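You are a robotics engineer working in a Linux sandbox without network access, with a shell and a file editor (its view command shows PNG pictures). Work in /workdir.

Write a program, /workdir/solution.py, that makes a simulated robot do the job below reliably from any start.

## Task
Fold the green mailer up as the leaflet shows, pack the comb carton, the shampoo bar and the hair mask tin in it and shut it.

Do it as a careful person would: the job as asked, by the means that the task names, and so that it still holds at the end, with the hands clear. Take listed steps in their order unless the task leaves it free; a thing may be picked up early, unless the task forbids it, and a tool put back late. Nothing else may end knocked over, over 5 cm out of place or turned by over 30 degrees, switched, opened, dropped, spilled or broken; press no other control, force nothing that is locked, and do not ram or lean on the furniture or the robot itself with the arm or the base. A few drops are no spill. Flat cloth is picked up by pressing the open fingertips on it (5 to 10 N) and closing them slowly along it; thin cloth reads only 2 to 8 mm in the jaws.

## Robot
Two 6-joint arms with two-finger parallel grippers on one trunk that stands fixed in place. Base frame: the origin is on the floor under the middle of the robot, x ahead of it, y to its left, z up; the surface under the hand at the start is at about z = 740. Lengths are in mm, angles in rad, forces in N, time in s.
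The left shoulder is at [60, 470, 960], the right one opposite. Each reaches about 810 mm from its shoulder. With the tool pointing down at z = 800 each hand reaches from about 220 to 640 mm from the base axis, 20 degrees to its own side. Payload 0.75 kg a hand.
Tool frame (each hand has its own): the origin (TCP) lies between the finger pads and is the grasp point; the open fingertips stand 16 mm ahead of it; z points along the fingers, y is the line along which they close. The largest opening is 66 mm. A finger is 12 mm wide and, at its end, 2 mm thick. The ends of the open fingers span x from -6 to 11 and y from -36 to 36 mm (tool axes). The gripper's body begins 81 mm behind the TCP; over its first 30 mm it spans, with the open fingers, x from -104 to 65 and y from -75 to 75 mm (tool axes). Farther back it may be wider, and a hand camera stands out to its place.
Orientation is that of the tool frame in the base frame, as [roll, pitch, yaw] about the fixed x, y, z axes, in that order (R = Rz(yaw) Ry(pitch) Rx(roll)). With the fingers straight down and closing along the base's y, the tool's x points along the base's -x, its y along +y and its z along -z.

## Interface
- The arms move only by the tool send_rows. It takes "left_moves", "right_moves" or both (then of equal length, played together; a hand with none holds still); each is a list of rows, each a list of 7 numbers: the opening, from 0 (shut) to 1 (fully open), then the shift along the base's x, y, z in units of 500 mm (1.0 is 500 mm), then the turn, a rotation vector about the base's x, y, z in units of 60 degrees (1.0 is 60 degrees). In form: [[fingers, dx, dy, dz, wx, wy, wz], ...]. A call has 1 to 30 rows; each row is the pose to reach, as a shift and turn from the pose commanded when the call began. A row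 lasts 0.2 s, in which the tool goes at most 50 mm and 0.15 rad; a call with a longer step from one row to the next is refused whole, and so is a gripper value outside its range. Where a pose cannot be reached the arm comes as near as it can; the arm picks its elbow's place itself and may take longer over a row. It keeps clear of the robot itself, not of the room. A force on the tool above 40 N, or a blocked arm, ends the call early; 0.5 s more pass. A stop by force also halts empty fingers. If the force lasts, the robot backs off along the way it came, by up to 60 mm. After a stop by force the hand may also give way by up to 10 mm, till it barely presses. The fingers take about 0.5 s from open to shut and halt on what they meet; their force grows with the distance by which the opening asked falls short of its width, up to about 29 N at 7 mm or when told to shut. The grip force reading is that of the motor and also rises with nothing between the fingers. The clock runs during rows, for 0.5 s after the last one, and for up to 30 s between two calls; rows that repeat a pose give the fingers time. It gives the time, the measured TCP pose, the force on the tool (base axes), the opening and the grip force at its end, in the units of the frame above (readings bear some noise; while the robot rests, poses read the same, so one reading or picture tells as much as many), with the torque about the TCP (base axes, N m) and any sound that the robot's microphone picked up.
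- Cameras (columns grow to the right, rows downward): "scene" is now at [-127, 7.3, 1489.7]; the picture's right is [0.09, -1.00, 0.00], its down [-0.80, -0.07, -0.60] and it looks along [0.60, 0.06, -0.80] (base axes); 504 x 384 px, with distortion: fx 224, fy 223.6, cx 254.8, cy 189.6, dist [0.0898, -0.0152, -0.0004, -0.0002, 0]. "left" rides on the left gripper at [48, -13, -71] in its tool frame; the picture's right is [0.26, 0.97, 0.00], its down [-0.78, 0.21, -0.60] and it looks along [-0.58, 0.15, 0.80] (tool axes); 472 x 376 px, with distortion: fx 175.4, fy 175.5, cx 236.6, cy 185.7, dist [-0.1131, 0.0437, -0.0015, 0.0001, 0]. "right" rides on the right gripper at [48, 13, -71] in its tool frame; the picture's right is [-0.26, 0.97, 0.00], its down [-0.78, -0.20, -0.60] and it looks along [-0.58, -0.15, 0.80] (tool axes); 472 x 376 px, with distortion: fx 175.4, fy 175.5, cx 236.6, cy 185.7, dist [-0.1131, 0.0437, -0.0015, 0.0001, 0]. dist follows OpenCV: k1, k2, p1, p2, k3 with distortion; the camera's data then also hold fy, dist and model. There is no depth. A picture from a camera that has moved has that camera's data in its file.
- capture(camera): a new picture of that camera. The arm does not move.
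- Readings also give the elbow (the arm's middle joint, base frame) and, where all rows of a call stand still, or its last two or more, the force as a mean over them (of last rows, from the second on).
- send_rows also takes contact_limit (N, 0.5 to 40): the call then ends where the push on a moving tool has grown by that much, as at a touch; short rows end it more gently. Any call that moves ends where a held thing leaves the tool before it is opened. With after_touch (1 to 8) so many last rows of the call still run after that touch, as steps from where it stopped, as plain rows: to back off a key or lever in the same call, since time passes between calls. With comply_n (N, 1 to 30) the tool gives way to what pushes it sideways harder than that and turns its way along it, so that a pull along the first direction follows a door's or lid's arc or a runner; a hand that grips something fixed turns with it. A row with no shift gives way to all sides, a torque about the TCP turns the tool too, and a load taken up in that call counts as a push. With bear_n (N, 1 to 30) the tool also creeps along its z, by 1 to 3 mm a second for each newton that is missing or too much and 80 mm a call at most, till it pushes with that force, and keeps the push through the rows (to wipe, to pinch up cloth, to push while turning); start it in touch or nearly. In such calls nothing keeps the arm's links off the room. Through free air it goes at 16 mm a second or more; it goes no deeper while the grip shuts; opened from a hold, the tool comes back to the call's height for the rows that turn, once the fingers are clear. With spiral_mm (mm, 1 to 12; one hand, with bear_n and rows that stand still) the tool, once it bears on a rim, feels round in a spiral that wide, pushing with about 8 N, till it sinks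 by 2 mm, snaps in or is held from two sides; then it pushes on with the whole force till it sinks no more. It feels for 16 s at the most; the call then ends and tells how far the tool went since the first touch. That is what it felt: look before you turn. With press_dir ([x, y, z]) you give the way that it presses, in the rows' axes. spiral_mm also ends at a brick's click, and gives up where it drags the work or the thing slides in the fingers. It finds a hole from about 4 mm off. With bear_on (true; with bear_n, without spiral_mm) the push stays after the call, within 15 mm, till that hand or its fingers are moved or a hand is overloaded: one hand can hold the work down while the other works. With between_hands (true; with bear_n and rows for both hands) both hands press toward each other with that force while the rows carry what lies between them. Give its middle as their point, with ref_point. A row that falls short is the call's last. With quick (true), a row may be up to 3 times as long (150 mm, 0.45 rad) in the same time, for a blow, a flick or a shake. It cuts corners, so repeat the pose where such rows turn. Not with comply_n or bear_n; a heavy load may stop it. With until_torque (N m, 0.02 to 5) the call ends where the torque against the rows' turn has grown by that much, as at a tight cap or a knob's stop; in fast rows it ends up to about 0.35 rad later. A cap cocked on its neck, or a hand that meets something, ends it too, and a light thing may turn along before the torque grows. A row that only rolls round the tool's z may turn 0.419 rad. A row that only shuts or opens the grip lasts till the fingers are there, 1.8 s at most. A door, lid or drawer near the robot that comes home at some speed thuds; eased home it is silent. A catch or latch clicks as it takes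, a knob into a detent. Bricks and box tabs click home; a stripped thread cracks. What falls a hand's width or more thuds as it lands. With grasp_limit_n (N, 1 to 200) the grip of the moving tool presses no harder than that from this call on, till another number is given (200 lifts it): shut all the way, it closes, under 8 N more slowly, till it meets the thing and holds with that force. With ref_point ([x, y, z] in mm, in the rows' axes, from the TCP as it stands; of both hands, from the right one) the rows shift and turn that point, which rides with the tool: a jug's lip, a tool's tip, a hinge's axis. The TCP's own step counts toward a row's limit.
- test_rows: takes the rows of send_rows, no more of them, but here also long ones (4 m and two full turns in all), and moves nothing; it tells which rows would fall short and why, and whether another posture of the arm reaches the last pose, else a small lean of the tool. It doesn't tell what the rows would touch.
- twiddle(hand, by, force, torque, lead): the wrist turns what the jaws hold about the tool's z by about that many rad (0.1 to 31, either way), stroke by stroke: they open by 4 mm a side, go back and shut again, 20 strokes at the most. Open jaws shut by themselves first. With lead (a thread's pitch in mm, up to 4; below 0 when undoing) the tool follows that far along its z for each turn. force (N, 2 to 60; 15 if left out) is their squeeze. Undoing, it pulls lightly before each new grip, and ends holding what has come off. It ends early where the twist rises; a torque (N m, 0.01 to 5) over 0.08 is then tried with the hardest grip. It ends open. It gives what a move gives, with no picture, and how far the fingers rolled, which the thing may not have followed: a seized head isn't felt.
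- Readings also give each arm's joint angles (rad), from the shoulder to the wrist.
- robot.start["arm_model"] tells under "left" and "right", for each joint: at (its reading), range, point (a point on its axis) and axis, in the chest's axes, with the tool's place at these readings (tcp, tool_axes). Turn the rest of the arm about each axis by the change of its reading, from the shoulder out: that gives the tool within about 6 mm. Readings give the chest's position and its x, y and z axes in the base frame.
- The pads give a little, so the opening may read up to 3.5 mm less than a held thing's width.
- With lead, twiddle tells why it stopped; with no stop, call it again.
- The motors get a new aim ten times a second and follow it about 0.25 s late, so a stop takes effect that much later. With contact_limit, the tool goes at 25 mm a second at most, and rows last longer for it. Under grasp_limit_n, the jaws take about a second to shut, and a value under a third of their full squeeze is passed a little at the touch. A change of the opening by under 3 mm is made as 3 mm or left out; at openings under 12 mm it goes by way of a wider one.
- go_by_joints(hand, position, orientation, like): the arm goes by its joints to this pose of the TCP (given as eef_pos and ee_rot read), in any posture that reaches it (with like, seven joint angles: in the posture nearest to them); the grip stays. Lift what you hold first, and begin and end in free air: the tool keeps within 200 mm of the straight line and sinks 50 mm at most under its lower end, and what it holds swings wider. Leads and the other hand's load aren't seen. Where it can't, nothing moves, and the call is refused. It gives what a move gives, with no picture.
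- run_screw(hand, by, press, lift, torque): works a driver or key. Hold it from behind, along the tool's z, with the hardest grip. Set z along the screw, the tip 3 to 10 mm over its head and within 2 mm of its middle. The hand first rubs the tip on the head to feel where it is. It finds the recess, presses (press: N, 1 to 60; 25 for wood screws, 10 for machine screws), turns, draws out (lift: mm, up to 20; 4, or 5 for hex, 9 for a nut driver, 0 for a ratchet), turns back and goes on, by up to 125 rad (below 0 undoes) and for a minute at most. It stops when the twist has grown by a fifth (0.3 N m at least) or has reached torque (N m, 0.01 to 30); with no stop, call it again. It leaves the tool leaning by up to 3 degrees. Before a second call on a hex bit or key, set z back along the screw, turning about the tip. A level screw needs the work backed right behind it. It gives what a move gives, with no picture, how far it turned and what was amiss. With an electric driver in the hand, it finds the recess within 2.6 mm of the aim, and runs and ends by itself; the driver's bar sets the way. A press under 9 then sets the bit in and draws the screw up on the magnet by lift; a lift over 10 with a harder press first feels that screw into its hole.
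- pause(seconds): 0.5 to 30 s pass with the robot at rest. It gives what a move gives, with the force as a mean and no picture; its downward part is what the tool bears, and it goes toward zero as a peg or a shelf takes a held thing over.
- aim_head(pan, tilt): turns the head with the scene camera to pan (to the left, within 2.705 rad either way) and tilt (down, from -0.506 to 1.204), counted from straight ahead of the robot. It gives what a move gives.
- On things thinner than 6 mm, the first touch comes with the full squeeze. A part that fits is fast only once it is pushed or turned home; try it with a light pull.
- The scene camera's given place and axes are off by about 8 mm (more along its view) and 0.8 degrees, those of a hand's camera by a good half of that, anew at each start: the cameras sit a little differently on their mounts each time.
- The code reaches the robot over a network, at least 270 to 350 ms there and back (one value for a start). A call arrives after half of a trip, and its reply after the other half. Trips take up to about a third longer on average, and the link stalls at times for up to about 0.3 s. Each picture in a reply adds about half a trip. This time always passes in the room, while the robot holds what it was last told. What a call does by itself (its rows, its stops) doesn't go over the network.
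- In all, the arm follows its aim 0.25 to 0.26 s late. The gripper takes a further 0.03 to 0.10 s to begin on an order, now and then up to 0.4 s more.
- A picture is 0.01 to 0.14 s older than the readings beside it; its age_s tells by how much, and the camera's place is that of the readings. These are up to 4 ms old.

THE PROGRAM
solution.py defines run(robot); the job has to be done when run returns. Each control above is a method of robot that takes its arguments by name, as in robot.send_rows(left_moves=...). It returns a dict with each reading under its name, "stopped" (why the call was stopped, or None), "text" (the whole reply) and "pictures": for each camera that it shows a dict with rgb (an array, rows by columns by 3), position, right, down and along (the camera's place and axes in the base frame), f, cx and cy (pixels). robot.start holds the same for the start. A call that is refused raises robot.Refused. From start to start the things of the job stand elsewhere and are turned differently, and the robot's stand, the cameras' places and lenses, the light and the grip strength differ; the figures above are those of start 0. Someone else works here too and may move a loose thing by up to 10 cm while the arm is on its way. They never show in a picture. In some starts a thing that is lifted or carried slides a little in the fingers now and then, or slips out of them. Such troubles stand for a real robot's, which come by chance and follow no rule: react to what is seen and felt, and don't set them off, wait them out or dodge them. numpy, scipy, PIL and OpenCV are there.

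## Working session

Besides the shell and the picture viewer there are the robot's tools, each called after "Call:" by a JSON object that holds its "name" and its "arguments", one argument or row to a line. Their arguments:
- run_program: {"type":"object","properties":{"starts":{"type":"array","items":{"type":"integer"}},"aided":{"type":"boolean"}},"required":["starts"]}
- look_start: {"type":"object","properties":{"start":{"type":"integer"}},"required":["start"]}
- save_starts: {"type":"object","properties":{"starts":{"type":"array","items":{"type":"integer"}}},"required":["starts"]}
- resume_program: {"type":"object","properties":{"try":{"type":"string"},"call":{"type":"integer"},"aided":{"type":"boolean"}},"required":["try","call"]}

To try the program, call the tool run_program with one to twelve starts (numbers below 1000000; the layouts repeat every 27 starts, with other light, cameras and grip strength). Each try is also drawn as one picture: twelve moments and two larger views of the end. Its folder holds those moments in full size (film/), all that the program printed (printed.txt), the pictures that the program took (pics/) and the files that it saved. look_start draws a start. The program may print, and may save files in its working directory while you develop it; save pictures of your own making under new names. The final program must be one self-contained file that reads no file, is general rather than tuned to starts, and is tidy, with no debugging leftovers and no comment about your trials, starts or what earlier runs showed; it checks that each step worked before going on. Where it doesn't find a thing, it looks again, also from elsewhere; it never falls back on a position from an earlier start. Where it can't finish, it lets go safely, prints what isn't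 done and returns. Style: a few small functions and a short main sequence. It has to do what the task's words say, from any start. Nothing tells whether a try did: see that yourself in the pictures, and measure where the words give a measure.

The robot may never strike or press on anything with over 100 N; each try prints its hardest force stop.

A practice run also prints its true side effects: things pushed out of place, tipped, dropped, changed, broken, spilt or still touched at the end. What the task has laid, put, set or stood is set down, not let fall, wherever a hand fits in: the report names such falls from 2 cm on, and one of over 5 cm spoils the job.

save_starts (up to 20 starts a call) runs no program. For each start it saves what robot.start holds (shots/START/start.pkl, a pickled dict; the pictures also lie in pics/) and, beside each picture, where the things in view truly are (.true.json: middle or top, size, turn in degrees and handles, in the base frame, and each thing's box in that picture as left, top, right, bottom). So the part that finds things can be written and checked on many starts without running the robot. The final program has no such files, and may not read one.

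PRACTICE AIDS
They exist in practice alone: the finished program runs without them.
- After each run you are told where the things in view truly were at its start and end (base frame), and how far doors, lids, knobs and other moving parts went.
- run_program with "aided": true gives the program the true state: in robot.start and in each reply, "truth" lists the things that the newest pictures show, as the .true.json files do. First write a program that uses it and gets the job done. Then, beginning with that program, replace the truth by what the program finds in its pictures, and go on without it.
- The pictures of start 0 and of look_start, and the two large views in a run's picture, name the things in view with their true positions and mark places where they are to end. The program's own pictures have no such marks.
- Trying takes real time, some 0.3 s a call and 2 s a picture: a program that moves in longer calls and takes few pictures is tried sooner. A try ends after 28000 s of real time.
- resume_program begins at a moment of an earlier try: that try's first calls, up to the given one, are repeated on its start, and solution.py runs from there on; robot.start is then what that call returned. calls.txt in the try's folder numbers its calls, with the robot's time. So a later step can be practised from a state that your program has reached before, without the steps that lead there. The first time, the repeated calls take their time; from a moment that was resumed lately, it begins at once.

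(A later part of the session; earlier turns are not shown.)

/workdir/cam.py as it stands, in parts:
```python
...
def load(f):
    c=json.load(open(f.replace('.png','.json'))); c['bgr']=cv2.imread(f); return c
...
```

```bash
cd /workdir && ls && cat build.sh res.py last.sh && cat src/a_geom.py src/b_arm.py
```

```text
an4.py
build.sh
cal.pkl
cal1.py
cal2.pkl
cal2.py
cam.py
chk.py
dev.py
dev0.py
e1.py
e10.py
e2.py
e3.py
e4.py
e5.py
e6.py
e7.py
e8.py
e9.py
hand.py
kin.py
last.sh
lay.py
lf.py
lg.py
lib.py
mont.py
pics
res.py
runs
shots
solution.py
src
start0
tpl.pkl
tpl0.py
v
xlib.py
#!/bin/bash
# build.sh exp.py : library + dev tools + experiment
cat src/a_geom.py src/b_arm.py src/c_model.py src/c_see.py src/d_cal.py dev.py "$@" > solution.py
cat src/a_geom.py src/b_arm.py src/c_model.py src/c_see.py src/d_cal.py dev.py > lib.py
# res.py RUN CALL : appends the kept state to solution.py
import sys,pickle,base64,zlib,glob
d=glob.glob('/workdir/runs/'+sys.argv[1]+'*')[0]
S=pickle.load(open(d+'/states.pkl','rb')); n=int(sys.argv[2])
open('/workdir/solution.py','a').write('\nRESUME=(%d,%r)\n'%(n,base64.b64encode(zlib.compress(S[n]))))
print(d)
#!/bin/bash
p=$(ls -d /workdir/runs/* | tail -1 | sed 's/_start.*//')
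for d in ${p}_*; do echo "== $d"; cat $d/out.txt; grep '^   \[' $d/printed.txt | cut -c1-250 | head -${1:-12}; done
import cv2
import numpy as np
from scipy.ndimage import map_coordinates
from scipy.spatial.transform import Rotation

# ---------------------------------------------------------------- geometry

X, Y, Z = np.eye(3)
LEFT, RIGHT = HANDS = ("left", "right")
SIDE = {LEFT: 1, RIGHT: -1}
TABLE = 740.0
DOWN = np.diag([-1.0, 1.0, -1.0])


class Failed(Exception):
    """A step did not work and cannot be made good."""


def unit(v):
    v = np.asarray(v, float)
    return v / np.linalg.norm(v)


def turn(vector):
    return cv2.Rodrigues(np.asarray(vector, float))[0]


def rot(axis, degrees):
    return turn(unit(axis) * np.radians(degrees))


def turn_vector(R):
    return Rotation.from_matrix(R).as_rotvec()


def frame(z, x):
    z = unit(z)
    x = unit(np.asarray(x, float) - np.dot(x, z) * z)
    return np.column_stack([x, np.cross(z, x), z])


def pose(p=(0, 0, 0), R=np.eye(3)):
    T = np.eye(4)
    T[:3, :3], T[:3, 3] = R, p
    return T


def small(v):
    """The pose of a shift (mm) and a turn vector (degrees)."""
    return pose(v[:3], turn(np.radians(v[3:])))


def flat(x, y, yaw):
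    return pose([x, y, TABLE], rot(Z, yaw))


def inv(T):
    return pose(-T[:3, :3].T @ T[:3, 3], T[:3, :3].T)


def apply(T, points):
    return np.asarray(points, float) @ T[:3, :3].T + T[:3, 3]


def diff(A, B):
    """Shift (mm) and turn (degrees) from A to B, in their common axes."""
    return np.r_[B[:3, 3] - A[:3, 3], np.degrees(turn_vector(B[:3, :3] @ A[:3, :3].T))]


def local(A, B):
    return diff(np.eye(4), inv(A) @ B)


def between(A, B, u):
    d = diff(A, B) * u
    return pose(A[:3, 3] + d[:3], turn(np.radians(d[3:])) @ A[:3, :3])


def sin(degrees):
    return np.sin(np.radians(degrees))


def cos(degrees):
    return np.cos(np.radians(degrees))


def descend(residuals, x, rounds):
    """Gauss-Newton; after the first rounds, residuals far over 3 count less."""
    for i in range(rounds):
        r = residuals(x)
        J = np.column_stack([(residuals(x + e) - r) / 1e-3 for e in np.eye(len(x)) * 1e-3])
        w = 1 / np.hypot(1, r / 3) if i > 1 else np.ones(len(r))
        x = x - np.linalg.solve(J.T @ (J * w[:, None]), J.T @ (w * r))
    return x


# -------------------------------------------------------------- kinematics

LIMITS = np.array([[-3.054, 3.054], [-1.815, 1.222], [0.035, 3.107],
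                   [-3.054, 3.054], [-1.833, 2.199], [-3.054, 3.054]])
LINKS = np.array([[0, 0, 0], [59.6, 0, 300], [0, 0, 200], [0, 0, 100], [0, 0, 104.7], [0, 0, 95]])


def shoulder(hand):
    return np.array([60.0, 470.0 * SIDE[hand], 960.0])


def forward(hand, q):
    roll, p, R = -SIDE[hand] * Z, shoulder(hand), np.eye(3)
    for axis, angle, link in zip((roll, Y, Y, roll, Y, roll), q, LINKS):
        R = R @ turn(axis * angle)
        p = p + R @ link
    return pose(p, R)


def inverse(hand, T):
    """Joint angles for a tool pose; beyond its reach the arm is stretched out."""
    w = T[:3, 3] - 199.7 * T[:3, 2] - shoulder(hand)
    a, b, bend = np.hypot(59.6, 300), 300.0, np.arctan2(59.6, 300)
    d = min(np.linalg.norm(w), a + b - 1e-6)
    pan = np.arctan2(w[1], w[0])
    lift = np.arctan2(np.hypot(*w[:2]), w[2]) - np.arccos((a * a + d * d - b * b) / (2 * a * d)) - bend
    elbow = np.pi - np.arccos((a * a + b * b - d * d) / (2 * a * b)) + bend
    M = (turn(Z * pan) @ turn(Y * (lift + elbow))).T @ T[:3, :3]
    s = -SIDE[hand]
    return np.array([s * pan, lift, elbow, s * np.arctan2(M[1, 2], M[0, 2]),
                     np.arccos(np.clip(M[2, 2], -1, 1)), s * np.arctan2(M[2, 1], -M[2, 0])])


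def margin(q):
    """How far (rad) a posture is from the joints' ends, a straight elbow and a straight wrist."""
    return min((q - LIMITS[:, 0]).min(), (LIMITS[:, 1] - q).min(), q[2] - 0.3, q[4] - 0.1)


# ------------------------------------------------------------------ motion

CAMERA = {h: pose([48, -13 * s, -71], frame([-0.576, 0.153 * s, 0.803], [0.256 * s, 0.967, 0]))
          for h, s in SIDE.items()}
ERROR_SPREAD = np.array([1, 1, 1, 4, 2, 3] + [6] * 3 + [0.5] * 3 + [3] * 3 + [0.3] * 3, float)
OPEN = 66.0
STIFFNESS = np.degrees([4500, 4500, 4500, 2000, 2000, 2000])
TIP = np.array([2.5, 0, 16])
WORK = pose([330, 0, TABLE])


def true_tool(hand, q, errors):
    """Where the tool truly is at read joint angles, given the joint and stand errors."""
    return WORK @ small(errors[6:12]) @ inv(WORK) @ forward(hand, q + np.radians(errors[:6]))


def true_camera(hand, q, errors):
    return true_tool(hand, q, errors) @ CAMERA[hand] @ small(errors[12:])


def sag_and_friction(q):
    """By how much (rad) each joint hangs behind its command, and how wide its dead band is."""
    elbow = 306 * np.sin(q[1] + 0.196)
    load = 0.0078 * elbow + 0.0123 * (elbow + 300 * np.sin(q[1] + q[2]))
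    return (np.radians([0, 0.19 * load, 0.27, 0, 0, 0]),
            np.radians([0.15, 0.35 + 0.11 * load, 0.42, 0.15, 0.22, 0.22]))


class Arm:
    """One arm: its calibration, where it is meant to be, and what it was last told."""

    def __init__(self, name, reading):
        self.name = name
        self.errors = np.zeros(18)
        self.read(reading)
        self.aim = self.q.copy()
        self.sent = forward(name, self.q)
        self.trim = np.zeros(6)
        self.opening = OPEN
        self.push = np.zeros(3)

    def read(self, reading):
        self.q = np.delete(reading[self.name + "_joint angles"], 2)
        self.gap = reading[self.name + "_finger_gap"]
        self.force = np.array(reading[self.name + "_wrist_force"])

    def joints(self, T):
        """The joint readings at which the tool truly stands at T."""
        stand = WORK @ small(self.errors[6:12]) @ inv(WORK)
        return inverse(self.name, inv(stand) @ T) - np.radians(self.errors[:6])

    @property
    def tool(self):
        return true_tool(self.name, self.q, self.errors)

    @property
    def goal(self):
        return true_tool(self.name, self.aim, self.errors)

    def give(self, q, push):
        """By how much the joints have to be led for the fingertips to push with a force."""
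        if not push.any():
            return np.zeros(6)
        tips = np.array([apply(forward(self.name, q + e), TIP) for e in np.eye(7, 6) * 1e-4])
        return (tips[:6] - tips[6]) / 1e-4 @ push / STIFFNESS

    def commands(self, start, rows):
        """Poses to command for queued rows: each joint is led by its sag, its friction and the push."""
        at, lead, poses = start, np.zeros(6), []
        for q, _, push in rows:
            sag, friction = sag_and_friction(q)
            q = q + self.give(q, push)
            moving = abs(q - at) > 0.0012
            lead, at = np.where(moving, np.sign(q - at), lead), np.where(moving, q, at)
            poses.append(forward(self.name, q - sag + self.trim + lead * friction))
        return poses


class Rig:
    """Both arms. Moves are queued as true tool poses and sent together."""

    def __init__(self, robot):
        self.robot = robot
        self.arms = {h: Arm(h, robot.start) for h in HANDS}
        self.queue, self.origin = [], None
        self.heard = ""

    def __getitem__(self, hand):
        return self.arms[hand]

    def take(self, reply):
        self.reply = reply
        for arm in self.arms.values():
            arm.read(reply)

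    def home(self, hand, T):
        """Goes to a pose by the joints, which also tells exactly what is commanded."""
        self.run()
        arm = self[hand]
        self.take(self.robot.go_by_joints(hand=hand, position=T[:3, 3].tolist(),
                                          orientation=Rotation.from_matrix(T[:3, :3]).as_euler("xyz").tolist()))
        arm.sent, arm.aim = T, arm.q.copy()

    def go(self, paths, speed=120, opening=None, push=None, rest=0):
        """Queues a move. A path is a pose, reached straight, or a function of 0..1 that gives poses."""
        if not self.queue:
            self.origin = {h: self[h].aim + self[h].give(self[h].aim, self[h].push) for h in HANDS}
        tracks, cost = {}, np.zeros(24)
        for hand, path in paths.items():
            if not callable(path):
                path = lambda u, A=self[hand].goal, B=path: between(A, B, u)
            poses = [self[hand].goal] + [path(u) for u in np.arange(1, 25) / 24]
            track = np.array([self[hand].aim] + [self[hand].joints(T) for T in poses[1:]])
            if min(map(margin, track[1:])) < 0.02 or abs(np.diff(track, axis=0)).max() > 1:
                raise Failed(f"the {hand} hand cannot reach {poses[-1][:3, 3].round()}")
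            steps = np.array([diff(A, B) for A, B in zip(poses, poses[1:])])
            cost = np.max([cost, np.linalg.norm(steps[:, :3], axis=1) / (0.2 * speed),
                           np.linalg.norm(steps[:, 3:], axis=1) / min(5.0, 0.08 * speed),
                           abs(np.diff(track, axis=0)).max(1) / 0.2], axis=0)
            tracks[hand] = track
        for hand, width in (opening or {}).items():
            self[hand].opening = width
        for hand, force in (push or {}).items():
            self[hand].push = np.array(force, float)
        time = np.r_[0, np.cumsum(cost + 1e-6)]
        for t in np.linspace(0, time[-1], int(time[-1]) + 2)[1:].tolist() + [time[-1]] * rest:
            for hand, track in tracks.items():
                self[hand].aim = np.array([np.interp(t, time, joint) for joint in track.T])
            self.queue.append({h: (self[h].aim, self[h].opening, self[h].push) for h in HANDS})

    def run(self, **options):
        """Sends what is queued."""
        queue, self.queue = self.queue, []
        if not queue:
            return
        poses = {h: [self[h].sent] + self[h].commands(self.origin[h], [row[h] for row in queue]) for h in HANDS}
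        rows = []
        for i, row in enumerate(queue):
            steps = np.array([diff(poses[h][i], poses[h][i + 1]) for h in HANDS]).reshape(2, 2, 3)
            parts = int((np.linalg.norm(steps, axis=2) / [48, 8]).max()) + 1
            rows += [{h: (row[h][1], between(poses[h][i], poses[h][i + 1], (k + 1) / parts)) for h in HANDS}
                     for k in range(parts)]
        for i in range(0, len(rows), 30):
            moves = {}
            for hand, arm in self.arms.items():
                part = [row[hand] for row in rows[i:i + 30]]
                moves[hand + "_moves"] = [[width / OPEN, *diff(arm.sent, T) / [500, 500, 500, 60, 60, 60]]
                                          for width, T in part]
                arm.sent = part[-1][1]
            self.take(self.robot.send_rows(**moves, **options))
            if self.reply["stopped"] or "short by" in self.reply["text"]:
                raise Failed(self.reply["stopped"] or "short")

    def look(self, camera):
        self.run()
        return self.robot.capture(camera=camera)["pictures"][camera]
```

```bash
cd /workdir && cat src/c_model.py src/c_see.py src/d_cal.py
```

```text
# ------------------------------------------------------------ mailer model
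# The mailer's own frame: origin under the middle of its floor, x to its right, y to its lid.

def mirrored(half):
    return half + [(-x, y) for x, y in half[::-1]]


def panel_table():
    """name: (parent, point of the crease, direction in which the panel lies from it, outline)."""
    table = {
        "floor": (None, (0, 0), (0, 1), mirrored([(93, -59), (93, 59)])),
        "front": ("floor", (0, -59), (0, -1), mirrored([(10, -130), (90, -130), (90, -59)])),
        "back": ("floor", (0, 59), (0, 1), mirrored([(90, 59), (90, 130)])),
        "lid": ("back", (0, 130), (0, 1), mirrored([(82, 130), (82, 245)])),
        "tuck": ("lid", (0, 245), (0, 1), mirrored([(76, 245), (76, 290), (73.6, 299), (67, 305.6), (58, 308)]))}
    ear = [(90, 62.5), (143, 62.5), (143, 111), (118, 126.5), (90, 128)]
    for side, s in (("right", 1), ("left", -1)):
        for name, parent, outline in (
                ("front ear", "front", [(x, -y) for x, y in ear[::-1]]), ("back ear", "back", ear),
                ("outer", "floor", [(93, -60.5), (164, -60.5), (164, 60.5), (93, 60.5)]),
                ("top", side + " outer", [(164, -57), (171, -57), (171, 57), (164, 57)]),
                ("inner", side + " top", [(171, -55), (241, -55), (241, 55), (171, 55)]),
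                ("wing", "lid", [(82, 133), (96, 136), (108, 142), (125, 157), (143, 180), (143, 215), (82, 237)])):
            table[f"{side} {name}"] = (parent, (s * outline[0][0], 0), (s, 0), [(s * x, y) for x, y in outline[::s]])
    return table


PANELS = panel_table()


def panel_poses(angles):
    """For each panel, the move from its place in the flat blank to its place at these crease angles."""
    poses = {None: np.eye(4)}
    for name, (parent, point, way, _) in PANELS.items():
        crease = pose([*point, 1.5])
        poses[name] = poses[parent] @ crease @ pose(R=rot([way[1], -way[0], 0], angles.get(name, 0))) @ inv(crease)
    return poses


# ------------------------------------------------------------------ vision
# The mailer's own frame: origin under the middle of its floor, x to its right, y to its lid.

CARD = 3.0
HALF_OUTLINE = [
    [(10, -130), (90, -130)], [(92, -128), (118, -126.5), (143, -111), (143, -62.5)],
    [(145, -60.5), (164, -60.5)], [(172, -55), (241, -55), (241, -46)], [(241, -17), (241, 17)],
    [(241, 46), (241, 55), (172, 55)], [(164, 60.5), (145, 60.5)],
    [(143, 62.5), (143, 111), (118, 126.5), (98, 128)],
    [(96, 136), (108, 142), (125, 157), (143, 180), (143, 215), (83, 237)],
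    [(76, 247), (76, 290), (73.6, 299), (67, 305.6), (58, 308), (0, 308)]]


def outline_points(step=3.0):
    """Points on the flat blank's rim, and the rim's outward normals there."""
    points, normals = [], []
    for line in HALF_OUTLINE:
        for a, b in zip(np.array(line[:-1], float), np.array(line[1:], float)):
            n, d = max(int(np.linalg.norm(b - a) / step), 1), unit(b - a)
            for x, y in a + (np.arange(n)[:, None] + 0.5) / n * (b - a):
                points += [[x, y, CARD], [-x, y, CARD]]
                normals += [[d[1], -d[0], 0], [-d[1], -d[0], 0]]
    return np.array(points), np.array(normals)


RIM, RIM_OUT = outline_points()


def camera_pose(picture):
    return pose(picture["position"], frame(picture["along"], picture["right"]))


def project(picture, camera, points):
    """Pixels of points, for a camera whose pose is given in the points' frame."""
    p = apply(inv(camera), points)
    depth = np.maximum(p[..., 2], 1e-3)
    x, y = np.clip(p[..., 0] / depth, -9, 9), np.clip(p[..., 1] / depth, -9, 9)
    k1, k2, p1, p2, _ = picture.get("dist", np.zeros(5))
    r = x * x + y * y
    k = 1 + k1 * np.minimum(r, 4) + k2 * np.minimum(r, 4) ** 2
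    u = x * k + 2 * p1 * x * y + p2 * (r + 2 * x * x)
    v = y * k + p1 * (r + 2 * y * y) + 2 * p2 * x * y
    return np.stack([u * picture["f"] + picture["cx"], v * picture.get("fy", picture["f"]) + picture["cy"]], -1)


def sample(image, pixels, outside=0.0):
    return map_coordinates(image, [pixels[..., 1], pixels[..., 0]], order=1, cval=outside)


def greenness(picture):
    """Above 0.1 on the mailer, under -0.06 on the wood, near 0 on the robot."""
    rgb = cv2.GaussianBlur(picture["rgb"].astype(np.float32), (0, 0), 0.6)
    return (rgb[..., 1] - rgb[..., 0]) / (rgb[..., 1] + rgb[..., 0] + 25)


def rim_score(picture, cameras, inset):
    """For each camera pose (mailer's frame), how much of the rim has green inside and wood outside."""
    signed = cv2.GaussianBlur(np.clip((greenness(picture) - 0.02) * 10, -1, 1), (0, 0), 1.5)
    pairs = RIM[::3] + np.array([-inset, inset])[:, None, None] * RIM_OUT[::3]
    values = sample(signed, np.array([project(picture, C, pairs) for C in cameras]))
    return (np.maximum(values[:, 0], 0) * np.maximum(-values[:, 1], 0)).sum(1)


def grid(*axes):
    return np.stack(np.meshgrid(*axes), -1).reshape(-1, len(axes))


def find_rim(picture, camera, green, reach):
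    """The rim points that show near their projections: (points, pixels, normals in the picture)."""
    pixels = project(picture, camera, RIM)
    along = project(picture, camera, RIM + np.cross(RIM_OUT, Z)) - pixels
    normals = along[:, ::-1] * [1, -1] / (np.linalg.norm(along, axis=1, keepdims=True) + 1e-9)
    normals *= np.sign(np.sum(normals * (project(picture, camera, RIM + RIM_OUT) - pixels), 1, keepdims=True))
    s = np.arange(-reach - 2, reach + 2.01, 0.5)
    g = sample(green, pixels[:, None] + s[:, None] * normals[:, None], np.nan)
    drop = np.nan_to_num(np.where((g[:, :-8] > 0.1) & (g[:, 8:] < -0.05), g[:, 3:-5] - g[:, 5:-3], 0))
    weight = drop * (abs(np.arange(drop.shape[1]) - drop.argmax(1)[:, None]) <= 2)
    found = drop.max(1) > 0.03
    shift = (weight * s[4:-4]).sum(1)[found] / weight.sum(1)[found]
    return RIM[found], pixels[found] + shift[:, None] * normals[found], normals[found]


def fit_blank(picture, camera, reaches=(10, 7, 5, 3, 3)):
    """The camera's pose in the flat blank's frame, a whitening matrix of its error, and the points that fit."""
    green = greenness(picture)
    for reach in reaches:
        points, pixels, normals = find_rim(picture, camera, green, reach)
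        off = lambda C: np.sum((project(picture, C, points) - pixels) * normals, 1)
        for _ in range(3):
            r = off(camera)
            J = np.column_stack([(off(camera @ small(e)) - r) / 0.01 for e in np.eye(6) * 0.01])
            w = 1 / (1 + (5 * r / reach) ** 2)
            H = J.T @ (J * w[:, None]) + np.eye(6) * 0.01
            camera = camera @ small(-np.linalg.solve(H, J.T @ (w * r)))
    spread = np.linalg.inv(H) * 1.2 + np.diag([0.5, 0.5, 0.5, 0.1, 0.1, 0.1]) ** 2
    return camera, np.linalg.cholesky(np.linalg.inv(spread)).T, int((abs(r) < 0.8).sum())


def blank_from_scene(picture):
    """The flat blank's pose in the base frame, or None."""
    camera = camera_pose(picture)
    cells = np.c_[grid(np.arange(100, 640, 8.0), np.arange(-600, 400, 8.0)), np.zeros(68 * 125) + TABLE]
    green = cells[sample(greenness(picture), project(picture, camera, cells)) > 0.1]
    if len(green) < 300:
        return None
    best = np.r_[np.median(green[:, :2], axis=0) - [40, 0], -90]
    for shift, angle, count, inset in ((75, 60, 13, 18), (14, 10, 7, 12), (4, 3, 7, 10)):
        steps = np.linspace(-1, 1, count)
        tried = best + grid(steps * shift, steps * shift, steps * angle)
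        score = rim_score(picture, [inv(flat(*t)) @ camera for t in tried], inset)
        best = tried[score.argmax()]
    return best if score.max() > 15 else None


def blank_from_hand(picture, camera, doubt):
    """Fits the blank from a camera pose (blank's frame) whose axes may be off by doubt degrees."""
    for span, count, inset in ((doubt, int(doubt) + 2, 9), (1.5, 4, 6)):
        steps = np.linspace(-span, span, count)
        tried = [camera @ small(np.r_[0, 0, 0, t]) for t in grid(steps, steps, steps)]
        camera = tried[rim_score(picture, tried, inset).argmax()]
    return fit_blank(picture, camera)


# ------------------------------------------------------------- calibration

# Views of the blank: point looked at (mailer's frame), distance, lean outwards, lean aside, roll.
VIEWS = [(0, 40, 300, 5, 0, 0), (0, 0, 210, 25, 30, 30), (0, 60, 200, 25, 25, 100), (0, 100, 230, 25, -5, 150),
         (0, 40, 190, 30, -30, 70), (0, 20, 200, 10, -25, -30), (0, 60, 220, 10, 0, -110)]
HULL = np.array([[0, y, 16] for y in (-36, 36)] + [[-104, y, z] for y in (-25, 25) for z in (-81, -140)]
                + [[x, y, z] for x in (-35, 35) for y in (-75, 75) for z in (-81, -125)] + [[65, 0, -70]])


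def leaning(hand, point, out, aside=0, roll=0):
    """Tool axes that lean away from the shoulder by out degrees, as seen from there towards point."""
    x, y = (point - shoulder(hand))[:2]
    return turn(Z * np.arctan2(y, x)) @ rot(Y, -out) @ rot(X, aside) @ DOWN @ rot(Z, roll)


def parked(hand):
    point = np.array([340.0, 340.0 * SIDE[hand], 980.0])
    return pose(point, leaning(hand, point, 10))


def view_pose(arm, target, distance, out, aside, roll, floor=TABLE + 50):
    """A pose from which the hand's camera has target in the half of its picture that the fingers leave free."""
    for more in range(0, 60, 5):
        R = leaning(arm.name, target, out + more, aside, roll)
        camera = pose(R=R) @ CAMERA[arm.name]
        T = pose(target - apply(camera, distance * unit([0, -0.4, 1])), R)
        hull = apply(T, HULL)
        T[2, 3] += max(0, floor - hull[:, 2].min(), 880 - hull[hull[:, 0] < 215, 2].min(initial=880))
        if margin(arm.joints(T)) > 0.12 and hull[:, 0].max() < 630:
            return T
    return None


def by_joints(arm, T):
    """A path to T that is straight in the joints."""
    a, b, errors = arm.aim.copy(), arm.joints(T), arm.errors.copy()
    return lambda u: true_tool(arm.name, a + u * (b - a), errors)


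def joints_of(hand, picture):
    return inverse(hand, camera_pose(picture) @ inv(CAMERA[hand]))


class Survey:
    """Finds the arms' errors and the flat blank's poses from the hand cameras' views of the blank."""

    def __init__(self, rig, blank):
        self.rig, self.guess = rig, np.array(blank)
        self.blanks, self.views = [np.array(blank)], []

    @property
    def blank(self):
        return flat(*self.blanks[-1])

    def add(self, hand, picture):
        q = joints_of(hand, picture)
        known = sum(view[0] == hand for view in self.views)
        camera = inv(self.blank) @ true_camera(hand, q, self.rig[hand].errors)
        camera, weights, count = blank_from_hand(picture, camera, (9, 7, 5, 3)[min(known, 3)])
        if count < 130:
            return False
        self.views.append((hand, q, camera, weights, len(self.blanks) - 1))
        self.solve()
        return True

    def solve(self):
        def residuals(x):
            errors, blanks = dict(zip(HANDS, x[:36].reshape(2, 18) * ERROR_SPREAD)), x[36:].reshape(-1, 3)
            return np.concatenate(
                [x[:36], (blanks[0] - self.guess) / [12, 12, 1], (blanks - self.blanks).ravel() / 100]
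                + [W @ local(flat(*blanks[i]) @ C, true_camera(h, q, errors[h])) for h, q, C, W, i in self.views])

        start = np.concatenate([self.rig[h].errors / ERROR_SPREAD for h in HANDS] + self.blanks)
        x = descend(residuals, start, 4)
        for hand, errors in zip(HANDS, x[:36].reshape(2, 18)):
            self.rig[hand].errors = errors * ERROR_SPREAD
        self.blanks = list(x[36:].reshape(-1, 3))
        self.misfit = residuals(x)

    def look_round(self, hand, views):
        arm, good = self.rig[hand], 0
        for x, y, distance, out, aside, roll in views:
            s = SIDE[hand]
            T = view_pose(arm, apply(self.blank, [x, y, 0]), distance, out, aside * s, roll * s)
            if T is not None:
                self.rig.go({hand: by_joints(arm, T)}, speed=200, rest=1)
                good += self.add(hand, self.rig.look(hand))
        return good


def calibrate(rig):
    for hand in HANDS:
        rig.home(hand, parked(hand))
    blank = blank_from_scene(rig.look("scene"))
    survey = Survey(rig, blank)
    for hand in (RIGHT, LEFT):
        survey.look_round(hand, VIEWS)
        rig.go({hand: by_joints(rig[hand], parked(hand))}, speed=200)
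    rig.run()
    return survey
```

```bash
cd /workdir && cat dev.py xlib.py hand.py e10.py lay.py
```

```text
# ---- development helpers
np.set_printoptions(precision=1,suppress=True,linewidth=200)
import pickle, base64, zlib, traceback, sys
class Spy:
    """Counts calls, logs replies and truth."""
    def __init__(s,robot,n=0):
        s.r=robot; s.start=robot.start; s.Refused=robot.Refused; s.n=n; s.log=[]; s.truth={}; s.note(robot.start); s.t=robot.start.get('t',0)
    def note(s,o):
        for t in o.get('truth') or []: s.truth[t['name'].replace('green mailer ','')]=dict(t,n=s.n)
    def __getattr__(s,name):
        f=getattr(s.r,name)
        def call(**k):
            o=f(**k); s.n+=1; s.note(o); s.t=o.get('t',s.t)
            s.log.append((s.n,name,k,o))
            if name=='send_rows':
                extra=[l for l in o['text'].split('\n') if not l.startswith(('t:','left_','right_','chest','head','left joints allow','right joints allow'))]
                if extra: print('   [%d]'%s.n,extra)
            return o
        return call
SHORT={'front wall':'F','back wall':'B','left front ear':'lfe','right front ear':'rfe','left back ear':'lbe','right back ear':'rbe','left outer wall':'LO','left wall top':'LT','left inner wall':'LI','right outer wall':'RO','right wall top':'RT','right inner wall':'RI','lid':'lid','left lid wing':'lw','right lid wing':'rw','tuck flap':'tuck'}
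OUT=[]
def say(*a):
    OUT.append(' '.join(str(x) for x in a)); print(*a)
def tell(rig,label='',cams=(),B=None):
    rig.run(); r=rig.robot; n0=r.n
    for c in cams: rig.look(c)
    T=r.truth; m=T.get('green mailer')
    s='[%d %.0fs] %s '%(r.n,r.t,label)
    if m: s+='box%s %d t%d%s | '%([int(v) for v in m['centre']],m['yaw'],m['tilt'],'' if m['n']>=n0 else '?')
    s+=' '.join('%s%d'%(v,T[k]['now']) for k,v in SHORT.items() if k in T and T[k]['n']>=n0 and abs(T[k]['now'])>=1)
    for h in HANDS:
        a=rig[h]
        if a.tool[2,3]<950: s+=' | %s %s e%s F%s g%.0f'%(h[0],np.round(apply(inv(B) if B is not None else np.eye(4),apply(a.tool,TIPDEV))).astype(int),np.round((inv(B)[:3,:3] if B is not None else np.eye(3))@diff(a.goal,a.tool)[:3]).astype(int),np.round(a.force).astype(int),a.gap)
    say(s)
TIPDEV=np.array([2.5,0,16.])
STATES={}
def keep(rig,**k):
    rig.run(); r=rig.robot; rig.robot=None; rep=rig.reply; rig.reply=None
    STATES[r.n]=pickle.dumps(dict(rig=rig,**k)); rig.robot=r; rig.reply=rep; say('KEPT at call',r.n)
class _U(pickle.Unpickler):
    def find_class(s,m,n): return globals()[n] if n in ('Rig','Arm','Survey','Mailer','Job') else super().find_class(m,n)
def dev(robot,fn):
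    import io
    sys.modules.setdefault(__name__,type(sys)(__name__)).__dict__.update({k:v for k,v in globals().items() if isinstance(v,type)})
    st=globals().get('RESUME')
    spy=Spy(robot,st[0] if st else 0)
    try:
        if st:
            k=_U(io.BytesIO(zlib.decompress(base64.b64decode(st[1])))).load(); k['rig'].robot=spy; k['rig'].reply=robot.start; fn(**k)
        else: fn(Rig(spy))
    except Exception: say(traceback.format_exc()[-900:])
    pickle.dump(STATES,open('states.pkl','wb')); pickle.dump(spy.log,open('log.pkl','wb')); open('out.txt','w').write('\n'.join(OUT)+'\n')
    print('\n'*3000)

def axes(lean,toward,roll=0):
    """Tool axes whose z leans from straight down by lean degrees towards the direction 'toward' (deg, in the plane). roll 0: camera side (+x) under; roll 90: closing line in the leaning plane"""
    return rot(Z,toward)@rot(Y,-lean)@DOWN@rot(Z,roll)
def at(B,p,R,tip=TIP):
    return B@pose(np.array(p,float)-R@np.array(tip,float),R)
def lowtip(R,g):
    """fingertip point of the lower finger"""
    s=-np.sign(R[2,1]); return TIP+[0,s*(g/2+1),0]
def truebox(rig,sv,cams=('scene',)):
    for c in cams: rig.look(c)
    m=rig.robot.truth['green mailer']
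    return sv.gauge@flat(m['centre'][0],m['centre'][1],m['yaw'])
def gauge(rig,sv):
    rig.look('scene'); m=rig.robot.truth['green mailer']; sv.gauge=sv.blank@inv(flat(m['centre'][0],m['centre'][1],m['yaw']))
def tipat(rig,h,B,tp): return apply(inv(B)@rig[h].tool,tp)
def hold(rig,h,B,x,y,R,f=15,high=50):
    rig.go({h:by_joints(rig[h],at(B,[x,y,high],R))},opening={h:0},speed=200)
    rig.go({h:at(B,[x,y,7],R)}); rig.go({},push={h:[0,0,-f]},rest=2)
def unhold(rig,h,up=50):
    rig.go({},push={h:[0,0,0]}); rig.go({h:pose([0,0,up])@rig[h].goal})
def lift_edge(rig,h,B,edge,way,radius,R,g,over=8,angle=45,t=None):
    """edge: point; way: unit vector inwards"""
    tp=lowtip(R,g); e=np.r_[edge,0.]; w=np.r_[way,0.]
    rig.go({h:by_joints(rig[h],at(B,e-10*w+40*Z,R,tp))},speed=200,opening={h:g})
    rig.go({h:at(B,e-10*w,R,tp)},speed=60); rig.go({},push={h:[0,0,-3]},rest=1); rig.run()
    e[2]=tipat(rig,h,B,tp)[2]; t and t('down',tp)
    rig.go({h:at(B,e+over*w,R,tp)},speed=20,push={h:[0,0,-2]},rest=1); t and t('edge',tp)
    rig.go({h:at(B,e+over*w+5*Z,R,tp)},speed=8,push={h:[0,0,0]}); t and t('up5',tp)
    P=lambda r,a:at(B,e+radius*w+r*(-w*cos(a)+Z*sin(a)),R,tp)
    rig.go({h:lambda u:P(radius-over+(over-4)*u,5+(angle-5)*u)},speed=40); t and t('lift',tp)
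    rig.go({h:P(radius+12,angle-3)},speed=60)
    return P
def on(angles,name,p): return apply(panel_poses(angles)[name],p)
def E(lean,toward,roll,tilt=0):
    return axes(lean,toward,roll)@rot(X,tilt)
def drag(rig,h,B,G,p=(20,0),f=8):
    R=axes(0,90+25*SIDE[h]*0,-90)
    rig.go({h:by_joints(rig[h],at(B,[*p,50],R))},opening={h:OPEN},speed=200)
    rig.go({h:at(B,[*p,4],R)}); rig.go({},push={h:[0,0,-f]},rest=2)
    rig.go({h:at(G,[*p,4],R)},speed=50,rest=1); unhold(rig,h)
def park(rig,h): rig.go({h:by_joints(rig[h],parked(h))},speed=200)
STATION=flat(350,-75,-90)
def drag(rig,B,poses,f=10):
    """two tips"""
    mid=between(B,poses[-1],.5); c=min(([128,0,0],[116,92,0],[116,-92,0]),key=lambda c:(mid[:3,:3]@unit(c))[1]); P={h:-SIDE[h]*np.array(c) for h in HANDS}
    def T(h,G,z):
        p=apply(G,P[h]+z*Z); R=leaning(h,p,30 if h==LEFT else 10,0,0) if h==LEFT else axes(20,100,90)
        return pose(p-R@TIP,R)
    rig.go({h:by_joints(rig[h],T(h,B,50)) for h in HANDS},opening={h:0 for h in HANDS},speed=200)
    rig.go({h:T(h,B,5) for h in HANDS}); rig.go({},push={h:[0,0,-f] for h in HANDS},rest=2); rig.run()
    z={h:tipat(rig,h,B,TIP)[2] for h in HANDS}; say(z)
    for G in poses:
        rig.go({h:(lambda u,h=h:T(h,between(B,G,u),z[h])) for h in HANDS},speed=50,rest=1); B=G; tell(rig,'drag',B=G)
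    rig.go({h:T(h,B,60) for h in HANDS},push={h:[0,0,0] for h in HANDS})
STATION=flat(330,-140,-137)
from lib import *
exec(open('xlib.py').read())
def boxpts(x,y,z,n=8):
    g=grid(*[np.linspace(a,b,max(2,int((b-a)/n)+1)) for a,b in (x,y,z)]); 
    return g[(np.isin(g[:,0],x)|np.isin(g[:,1],y)|np.isin(g[:,2],z))]
def handpts(g):
    P={}
    f=[]
    for d in np.arange(0,82,3.):
        for s in (1,-1):
            for x in np.linspace(-5-d*.28,5+d*.28,5):
                for y in (0,2+min(d*.44,32)): f.append([2.5+x,s*(g/2+y),16-d])
    f=np.array(f); P['tip']=f[f[:,2]>3]; P['fing']=f[f[:,2]<=3]
    w=max(62,g/2+42)
    P['rail']=boxpts((-30,30),(-w,w),(-111,-70)); P['body']=boxpts((-35,35),(-35,35),(-210,-111))
    P['mount']=boxpts((-104,-30),(-22,22),(-140,-88)); P['cam']=boxpts((30,65),(-28,28),(-111,-68))
    return P
def pdist(name,T,pts):
    p=apply(inv(T),pts); poly=np.array(PANELS[name][3],float); a=poly; b=np.roll(poly,-1,0); d=b-a
    r=p[:,None,:2]-a; t=np.clip((r*d).sum(2)/(d*d).sum(1),0,1); e=np.linalg.norm(r-t[...,None]*d,axis=2).min(1)
    ins=((d[:,0]*r[...,1]-d[:,1]*r[...,0])>=0).all(1)
    return np.hypot(np.where(ins,0,e),np.maximum(abs(p[:,2]-1.5)-1.5,0)).min()
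def clear(T,g,angles,lim=10,B=None,hand=None,other=None):
    """T: tool in the mailer frame"""
    out=[]; PP=panel_poses(angles); H={k:apply(T,v) for k,v in handpts(g).items()}
    for k,p in H.items():
        for n in PANELS:
            d=pdist(n,PP[n],p)
            if d<lim and k!='tip': out.append('%s-%s %.0f'%(k,n,d))
        if p[:,2].min()<lim and k not in('tip','fing'): out.append('%s-table %.0f'%(k,p[:,2].min()))
        if B is not None:
            b=apply(B,p); m=(b[:,2]<850)&(b[:,2]>780)
            if m.any() and b[m,0].min()<200: out.append('%s-platform %.0f'%(k,b[m,0].min()))
    if hand: out.append('margin %.2f'%margin(inverse(hand,B@T)))
    if other:
        from scipy.spatial import cKDTree
        out.append('other %.0f'%cKDTree(apply(other[0],np.vstack(list(handpts(other[1]).values())))).query(np.vstack(list(H.values())))[0].min())
    return out
I=np.eye(4)
def front_axes(u): return axes(15,90,-90)
def main(rig,sv):
    B=sv.blank; gauge(rig,sv)
    drag(rig,B,[flat(325,-150,-100),flat(330,-140,-140)]); B=truebox(rig,sv); drag(rig,B,[STATION]); park(rig,LEFT); B=truebox(rig,sv); tell(rig,'dragged',B=B)
    hold(rig,RIGHT,B,35,35,axes(30,210,0))
    keep(rig,sv=sv)
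    h=LEFT; g=40; R=front_axes(0); tp=lowtip(R,g)
    def t(l,c=('left',)):
        tell(rig,l,c,B=B); say('   tip',tipat(rig,h,B,tp))
    P=lambda r,a,u=0: at(B,[-72,-59-r*cos(a),z0+r*sin(a)],front_axes(u),tp)
    z0=40; rig.go({h:by_joints(rig[h],P(81,0))},speed=200,opening={h:g})
    z0=0; rig.go({h:P(81,0)},speed=60); rig.go({},push={h:[0,0,-3]},rest=1); t('down')
    z0=tipat(rig,h,B,tp)[2]
    rig.go({h:P(63,0)},speed=20,push={h:[0,0,-2]},rest=1); t('edge')
    rig.go({h:P(63,5)},speed=8,push={h:[0,0,0]}); t('up5')
    rig.go({h:lambda u:P(63+2*u,5+35*u,u*.3)},speed=40); t('40')
    rig.go({h:lambda u:P(65,40+35*u,.3+.7*u)},speed=40,rest=5); t('75')
    rig.go({h:lambda u:P(65+20*min(1,4*u),75-50*u,1)},speed=60); t('off')
    rig.go({h:P(52,25,1)},speed=60); t('in')
    z0=1.5
    rig.go({h:lambda u:P(52,25+120*u,1)},speed=60,rest=20); t('145')
    rig.go({h:lambda u:P(52,145-80*u,1)},speed=60,rest=3); t('rel')
    rig.go({h:pose([0,0,80])@rig[h].goal}); t('up',['left','right','scene'])
    keep(rig,sv=sv)
def run(robot): dev(robot,main)
import json,glob,numpy as np,cv2
from lib import *
def layout(s):
    d={}
    for f in glob.glob(f'shots/{s}/pics/*.true.json'):
        j=json.load(open(f)); j=j if isinstance(j,list) else j.get('things',j)
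        for t in j: d[t['name']]=t
    return d
SIZES={'comb carton':(110,42),'shampoo bar':(72,48),'hair mask tin':(56,56)}
if __name__=='__main__':
    tiles=[]
    for s in range(27):
        d=layout(s); m=d['green mailer']; im=np.full((210,300,3),255,np.uint8)
        P=lambda p:np.int32(np.c_[(400-p[:,1])*.3,(750-p[:,0])*.3])
        B=flat(*m['centre'][:2],m['yaw'])
        for x,y in P(apply(flat(350,-90,-90),RIM)): im[min(max(y,0),209),min(max(x,0),299)]=(255,0,0)
        for x,y in P(apply(B,RIM)): cv2.circle(im,(int(x),int(y)),1,(0,160,0),-1)
        for k,(a,b) in SIZES.items():
            if k in d:
                t=d[k]; cv2.polylines(im,[P(apply(flat(*t['centre'][:2],t['yaw']),[[a/2,b/2,0],[-a/2,b/2,0],[-a/2,-b/2,0],[a/2,-b/2,0]]))],True,(0,0,255))
        cv2.line(im,(0,int(575*.3)),(299,int(575*.3)),(0,0,0)); cv2.putText(im,str(s),(3,15),0,.5,(0,0,0)); cv2.rectangle(im,(0,0),(299,209),(150,150,150))
        tiles.append(im)
        print(s,[int(v) for v in m['centre'][:2]],int(m['yaw']),[k for k in d if not k.startswith('green') and k not in SIZES])
    tiles+= [np.zeros_like(im)]*3
    cv2.imwrite('v/a.png',np.vstack([np.hstack(tiles[i:i+5]) for i in range(0,30,5)]))
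```

```bash
cd /workdir && ls start0/pics shots/9/pics runs | head -80 && python3 -c "
import json
for t in json.load(open('shots/9/pics/000_scene.true.json')): print(t)
" | cut -c1-400
```

```text
runs:
003_start0
004_start0
005_start0
006_start0
006_start9
007_start0
008_start40
008_start9
009_start9
010_start9
011_start9
012_start9
013_start9
014_start9
015_start9
016_start9
017_start9
018_start9
019_start9
020_start9
021_start9
022_start9

shots/9/pics:
000_left.json
000_left.png
000_left.true.json
000_right.json
000_right.png
000_right.true.json
000_scene.json
000_scene.png
000_scene.true.json

start0/pics:
000_left.json
000_left.png
000_right.json
000_right.png
000_scene.json
000_scene.png
time_s
things
```

View /workdir/start0/pics/000_scene.png

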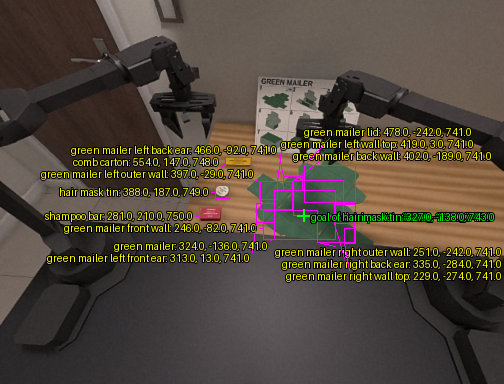

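```bash
cd /workdir && python3 -c "
import json
for t in json.load(open('shots/9/pics/000_scene.true.json'))['things']: print(t)
" | cut -c1-330; ls v; cat lf.py | head -30
```

```text
{'name': 'green mailer', 'centre': [345.0, -78.0, 741.0], 'size': [186.0, 118.0, 3.0], 'yaw': -98.0, 'tilt': 0, 'foot_top_z': [740.0, 743.0], 'box': [259, 176, 316, 215]}
{'name': 'comb carton', 'centre': [568.0, 249.0, 748.0], 'size': [110.0, 42.0, 16.0], 'yaw': 157.0, 'tilt': 0, 'foot_top_z': [740.0, 756.0], 'box': [195, 130, 220, 154]}
{'name': 'green mailer inside', 'top': [349.0, -79.0, 743.0], 'size': [142.0, 91.0], 'yaw': -98.0}
{'name': 'shampoo bar', 'centre': [431.0, 246.0, 750.0], 'size': [72.0, 48.0, 20.0], 'yaw': 174.0, 'tilt': 0, 'foot_top_z': [740.0, 760.0], 'box': [193, 157, 212, 178]}
{'name': 'hair mask tin', 'centre': [485.0, 117.0, 749.0], 'size': [56.0, 56.0, 18.0], 'yaw': -18.0, 'tilt': 0, 'foot_top_z': [740.0, 758.0], 'box': [230, 152, 245, 166]}
{'name': 'green mailer left inner wall', 'centre': [374.0, 126.0, 741.0], 'handles': [[377.0, 153.0, 741.0]], 'moves': 'turns', 'axis': [0.99, -0.14, 0.0], 'pivot': [369.0, 91.0, 741.0], 'now': 0.0, 'shut_open': [90.0, 0.0], 'box': [219, 171, 245, 199]}
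{'name': 'green mailer front wall', 'centre': [252.0, -65.0, 741.0], 'moves': 'turns', 'axis': [0.14, 0.99, 0.0], 'pivot': [286.0, -70.0, 741.0], 'now': 0.0, 'shut_open': [90.0, 0.0], 'box': [255, 204, 312, 229]}
{'name': 'green mailer back wall', 'centre': [439.0, -91.0, 741.0], 'moves': 'turns', 'axis': [-0.14, -0.99, 0.0], 'pivot': [403.0, -86.0, 741.0], 'now': -0.0, 'shut_open': [90.0, 0.0], 'box': [267, 162, 317, 186]}
{'name': 'green mailer right outer wall', 'centre': [327.0, -206.0, 741.0], 'moves': 'turns', 'axis': [-0.99, 0.14, 0.0], 'pivot': [332.0, -170.0, 741.0], 'now': -0.0, 'shut_open': [90.0, 0.0], 'box': [313, 186, 337, 220]}
{'name': 'green mailer left wall top', 'centre': [368.0, 88.0, 741.0], 'moves': 'turns', 'axis': [0.99, -0.14, 0.0], 'pivot': [368.0, 85.0, 741.0], 'now': 0.0, 'shut_open': [90.0, 0.0], 'box': [238, 173, 247, 199]}
{'name': 'green mailer right front ear', 'centre': [237.0, -180.0, 741.0], 'handles': [[238.0, -201.0, 741.0]], 'moves': 'turns', 'axis': [-0.99, 0.14, 0.0], 'pivot': [238.0, -154.0, 741.0], 'now': -0.0, 'shut_open': [90.0, 0.0], 'box': [310, 216, 328, 231]}
{'name': 'green mailer right back ear', 'centre': [421.0, -206.0, 741.0], 'handles': [[414.0, -226.0, 741.0]], 'moves': 'turns', 'axis': [-0.99, 0.14, 0.0], 'pivot': [427.0, -180.0, 741.0], 'now': 0.0, 'shut_open': [90.0, 0.0], 'box': [315, 171, 332, 188]}
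{'name': 'green mailer right wall top', 'centre': [322.0, -244.0, 741.0], 'moves': 'turns', 'axis': [-0.99, 0.14, 0.0], 'pivot': [322.0, -241.0, 741.0], 'now': 0.0, 'shut_open': [90.0, 0.0], 'box': [335, 190, 339, 219]}
{'name': 'green mailer left outer wall', 'centre': [363.0, 50.0, 741.0], 'moves': 'turns', 'axis': [0.99, -0.14, 0.0], 'pivot': [358.0, 14.0, 741.0], 'now': -0.0, 'shut_open': [90.0, 0.0], 'box': [238, 172, 266, 204]}
{'name': 'green mailer left front ear', 'centre': [269.0, 50.0, 741.0], 'handles': [[276.0, 70.0, 741.0]], 'moves': 'turns', 'axis': [0.99, -0.14, 0.0], 'pivot': [263.0, 24.0, 741.0], 'now': -0.0, 'shut_open': [90.0, 0.0], 'box': [241, 201, 260, 222]}
{'name': 'green mailer left back ear', 'centre': [453.0, 24.0, 741.0], 'handles': [[452.0, 45.0, 741.0]], 'moves': 'turns', 'axis': [0.99, -0.14, 0.0], 'pivot': [452.0, -2.0, 741.0], 'now': 0.0, 'shut_open': [90.0, 0.0], 'box': [252, 161, 270, 176]}
a.png
b.png
from lib import *
import pickle
tiles=[]
for s in range(27):
    st=pickle.load(open(f'shots/{s}/start.pkl','rb')); p=st['pictures']['scene']; C=camera_pose(p)
    xs=np.arange(860,560,-2.); ys=np.arange(200,-450,-2.)
    P=np.stack([*np.meshgrid(xs,ys,indexing='ij'),np.full((len(xs),len(ys)),740.)],-1)
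    uv=project(p,C,P).astype(np.float32); im=cv2.remap(p['rgb'],uv[...,0],uv[...,1],cv2.INTER_LINEAR)[...,::-1].copy()
    for x in (700,650): im[int((860-x)/2),::4]=(255,0,0)
    cv2.putText(im,str(s),(2,14),0,.5,(0,0,255)); tiles.append(im)
tiles+=[tiles[0]*0]
cv2.imwrite('v/a.png',np.vstack([np.hstack(tiles[i:i+4]) for i in range(0,28,4)]))
```

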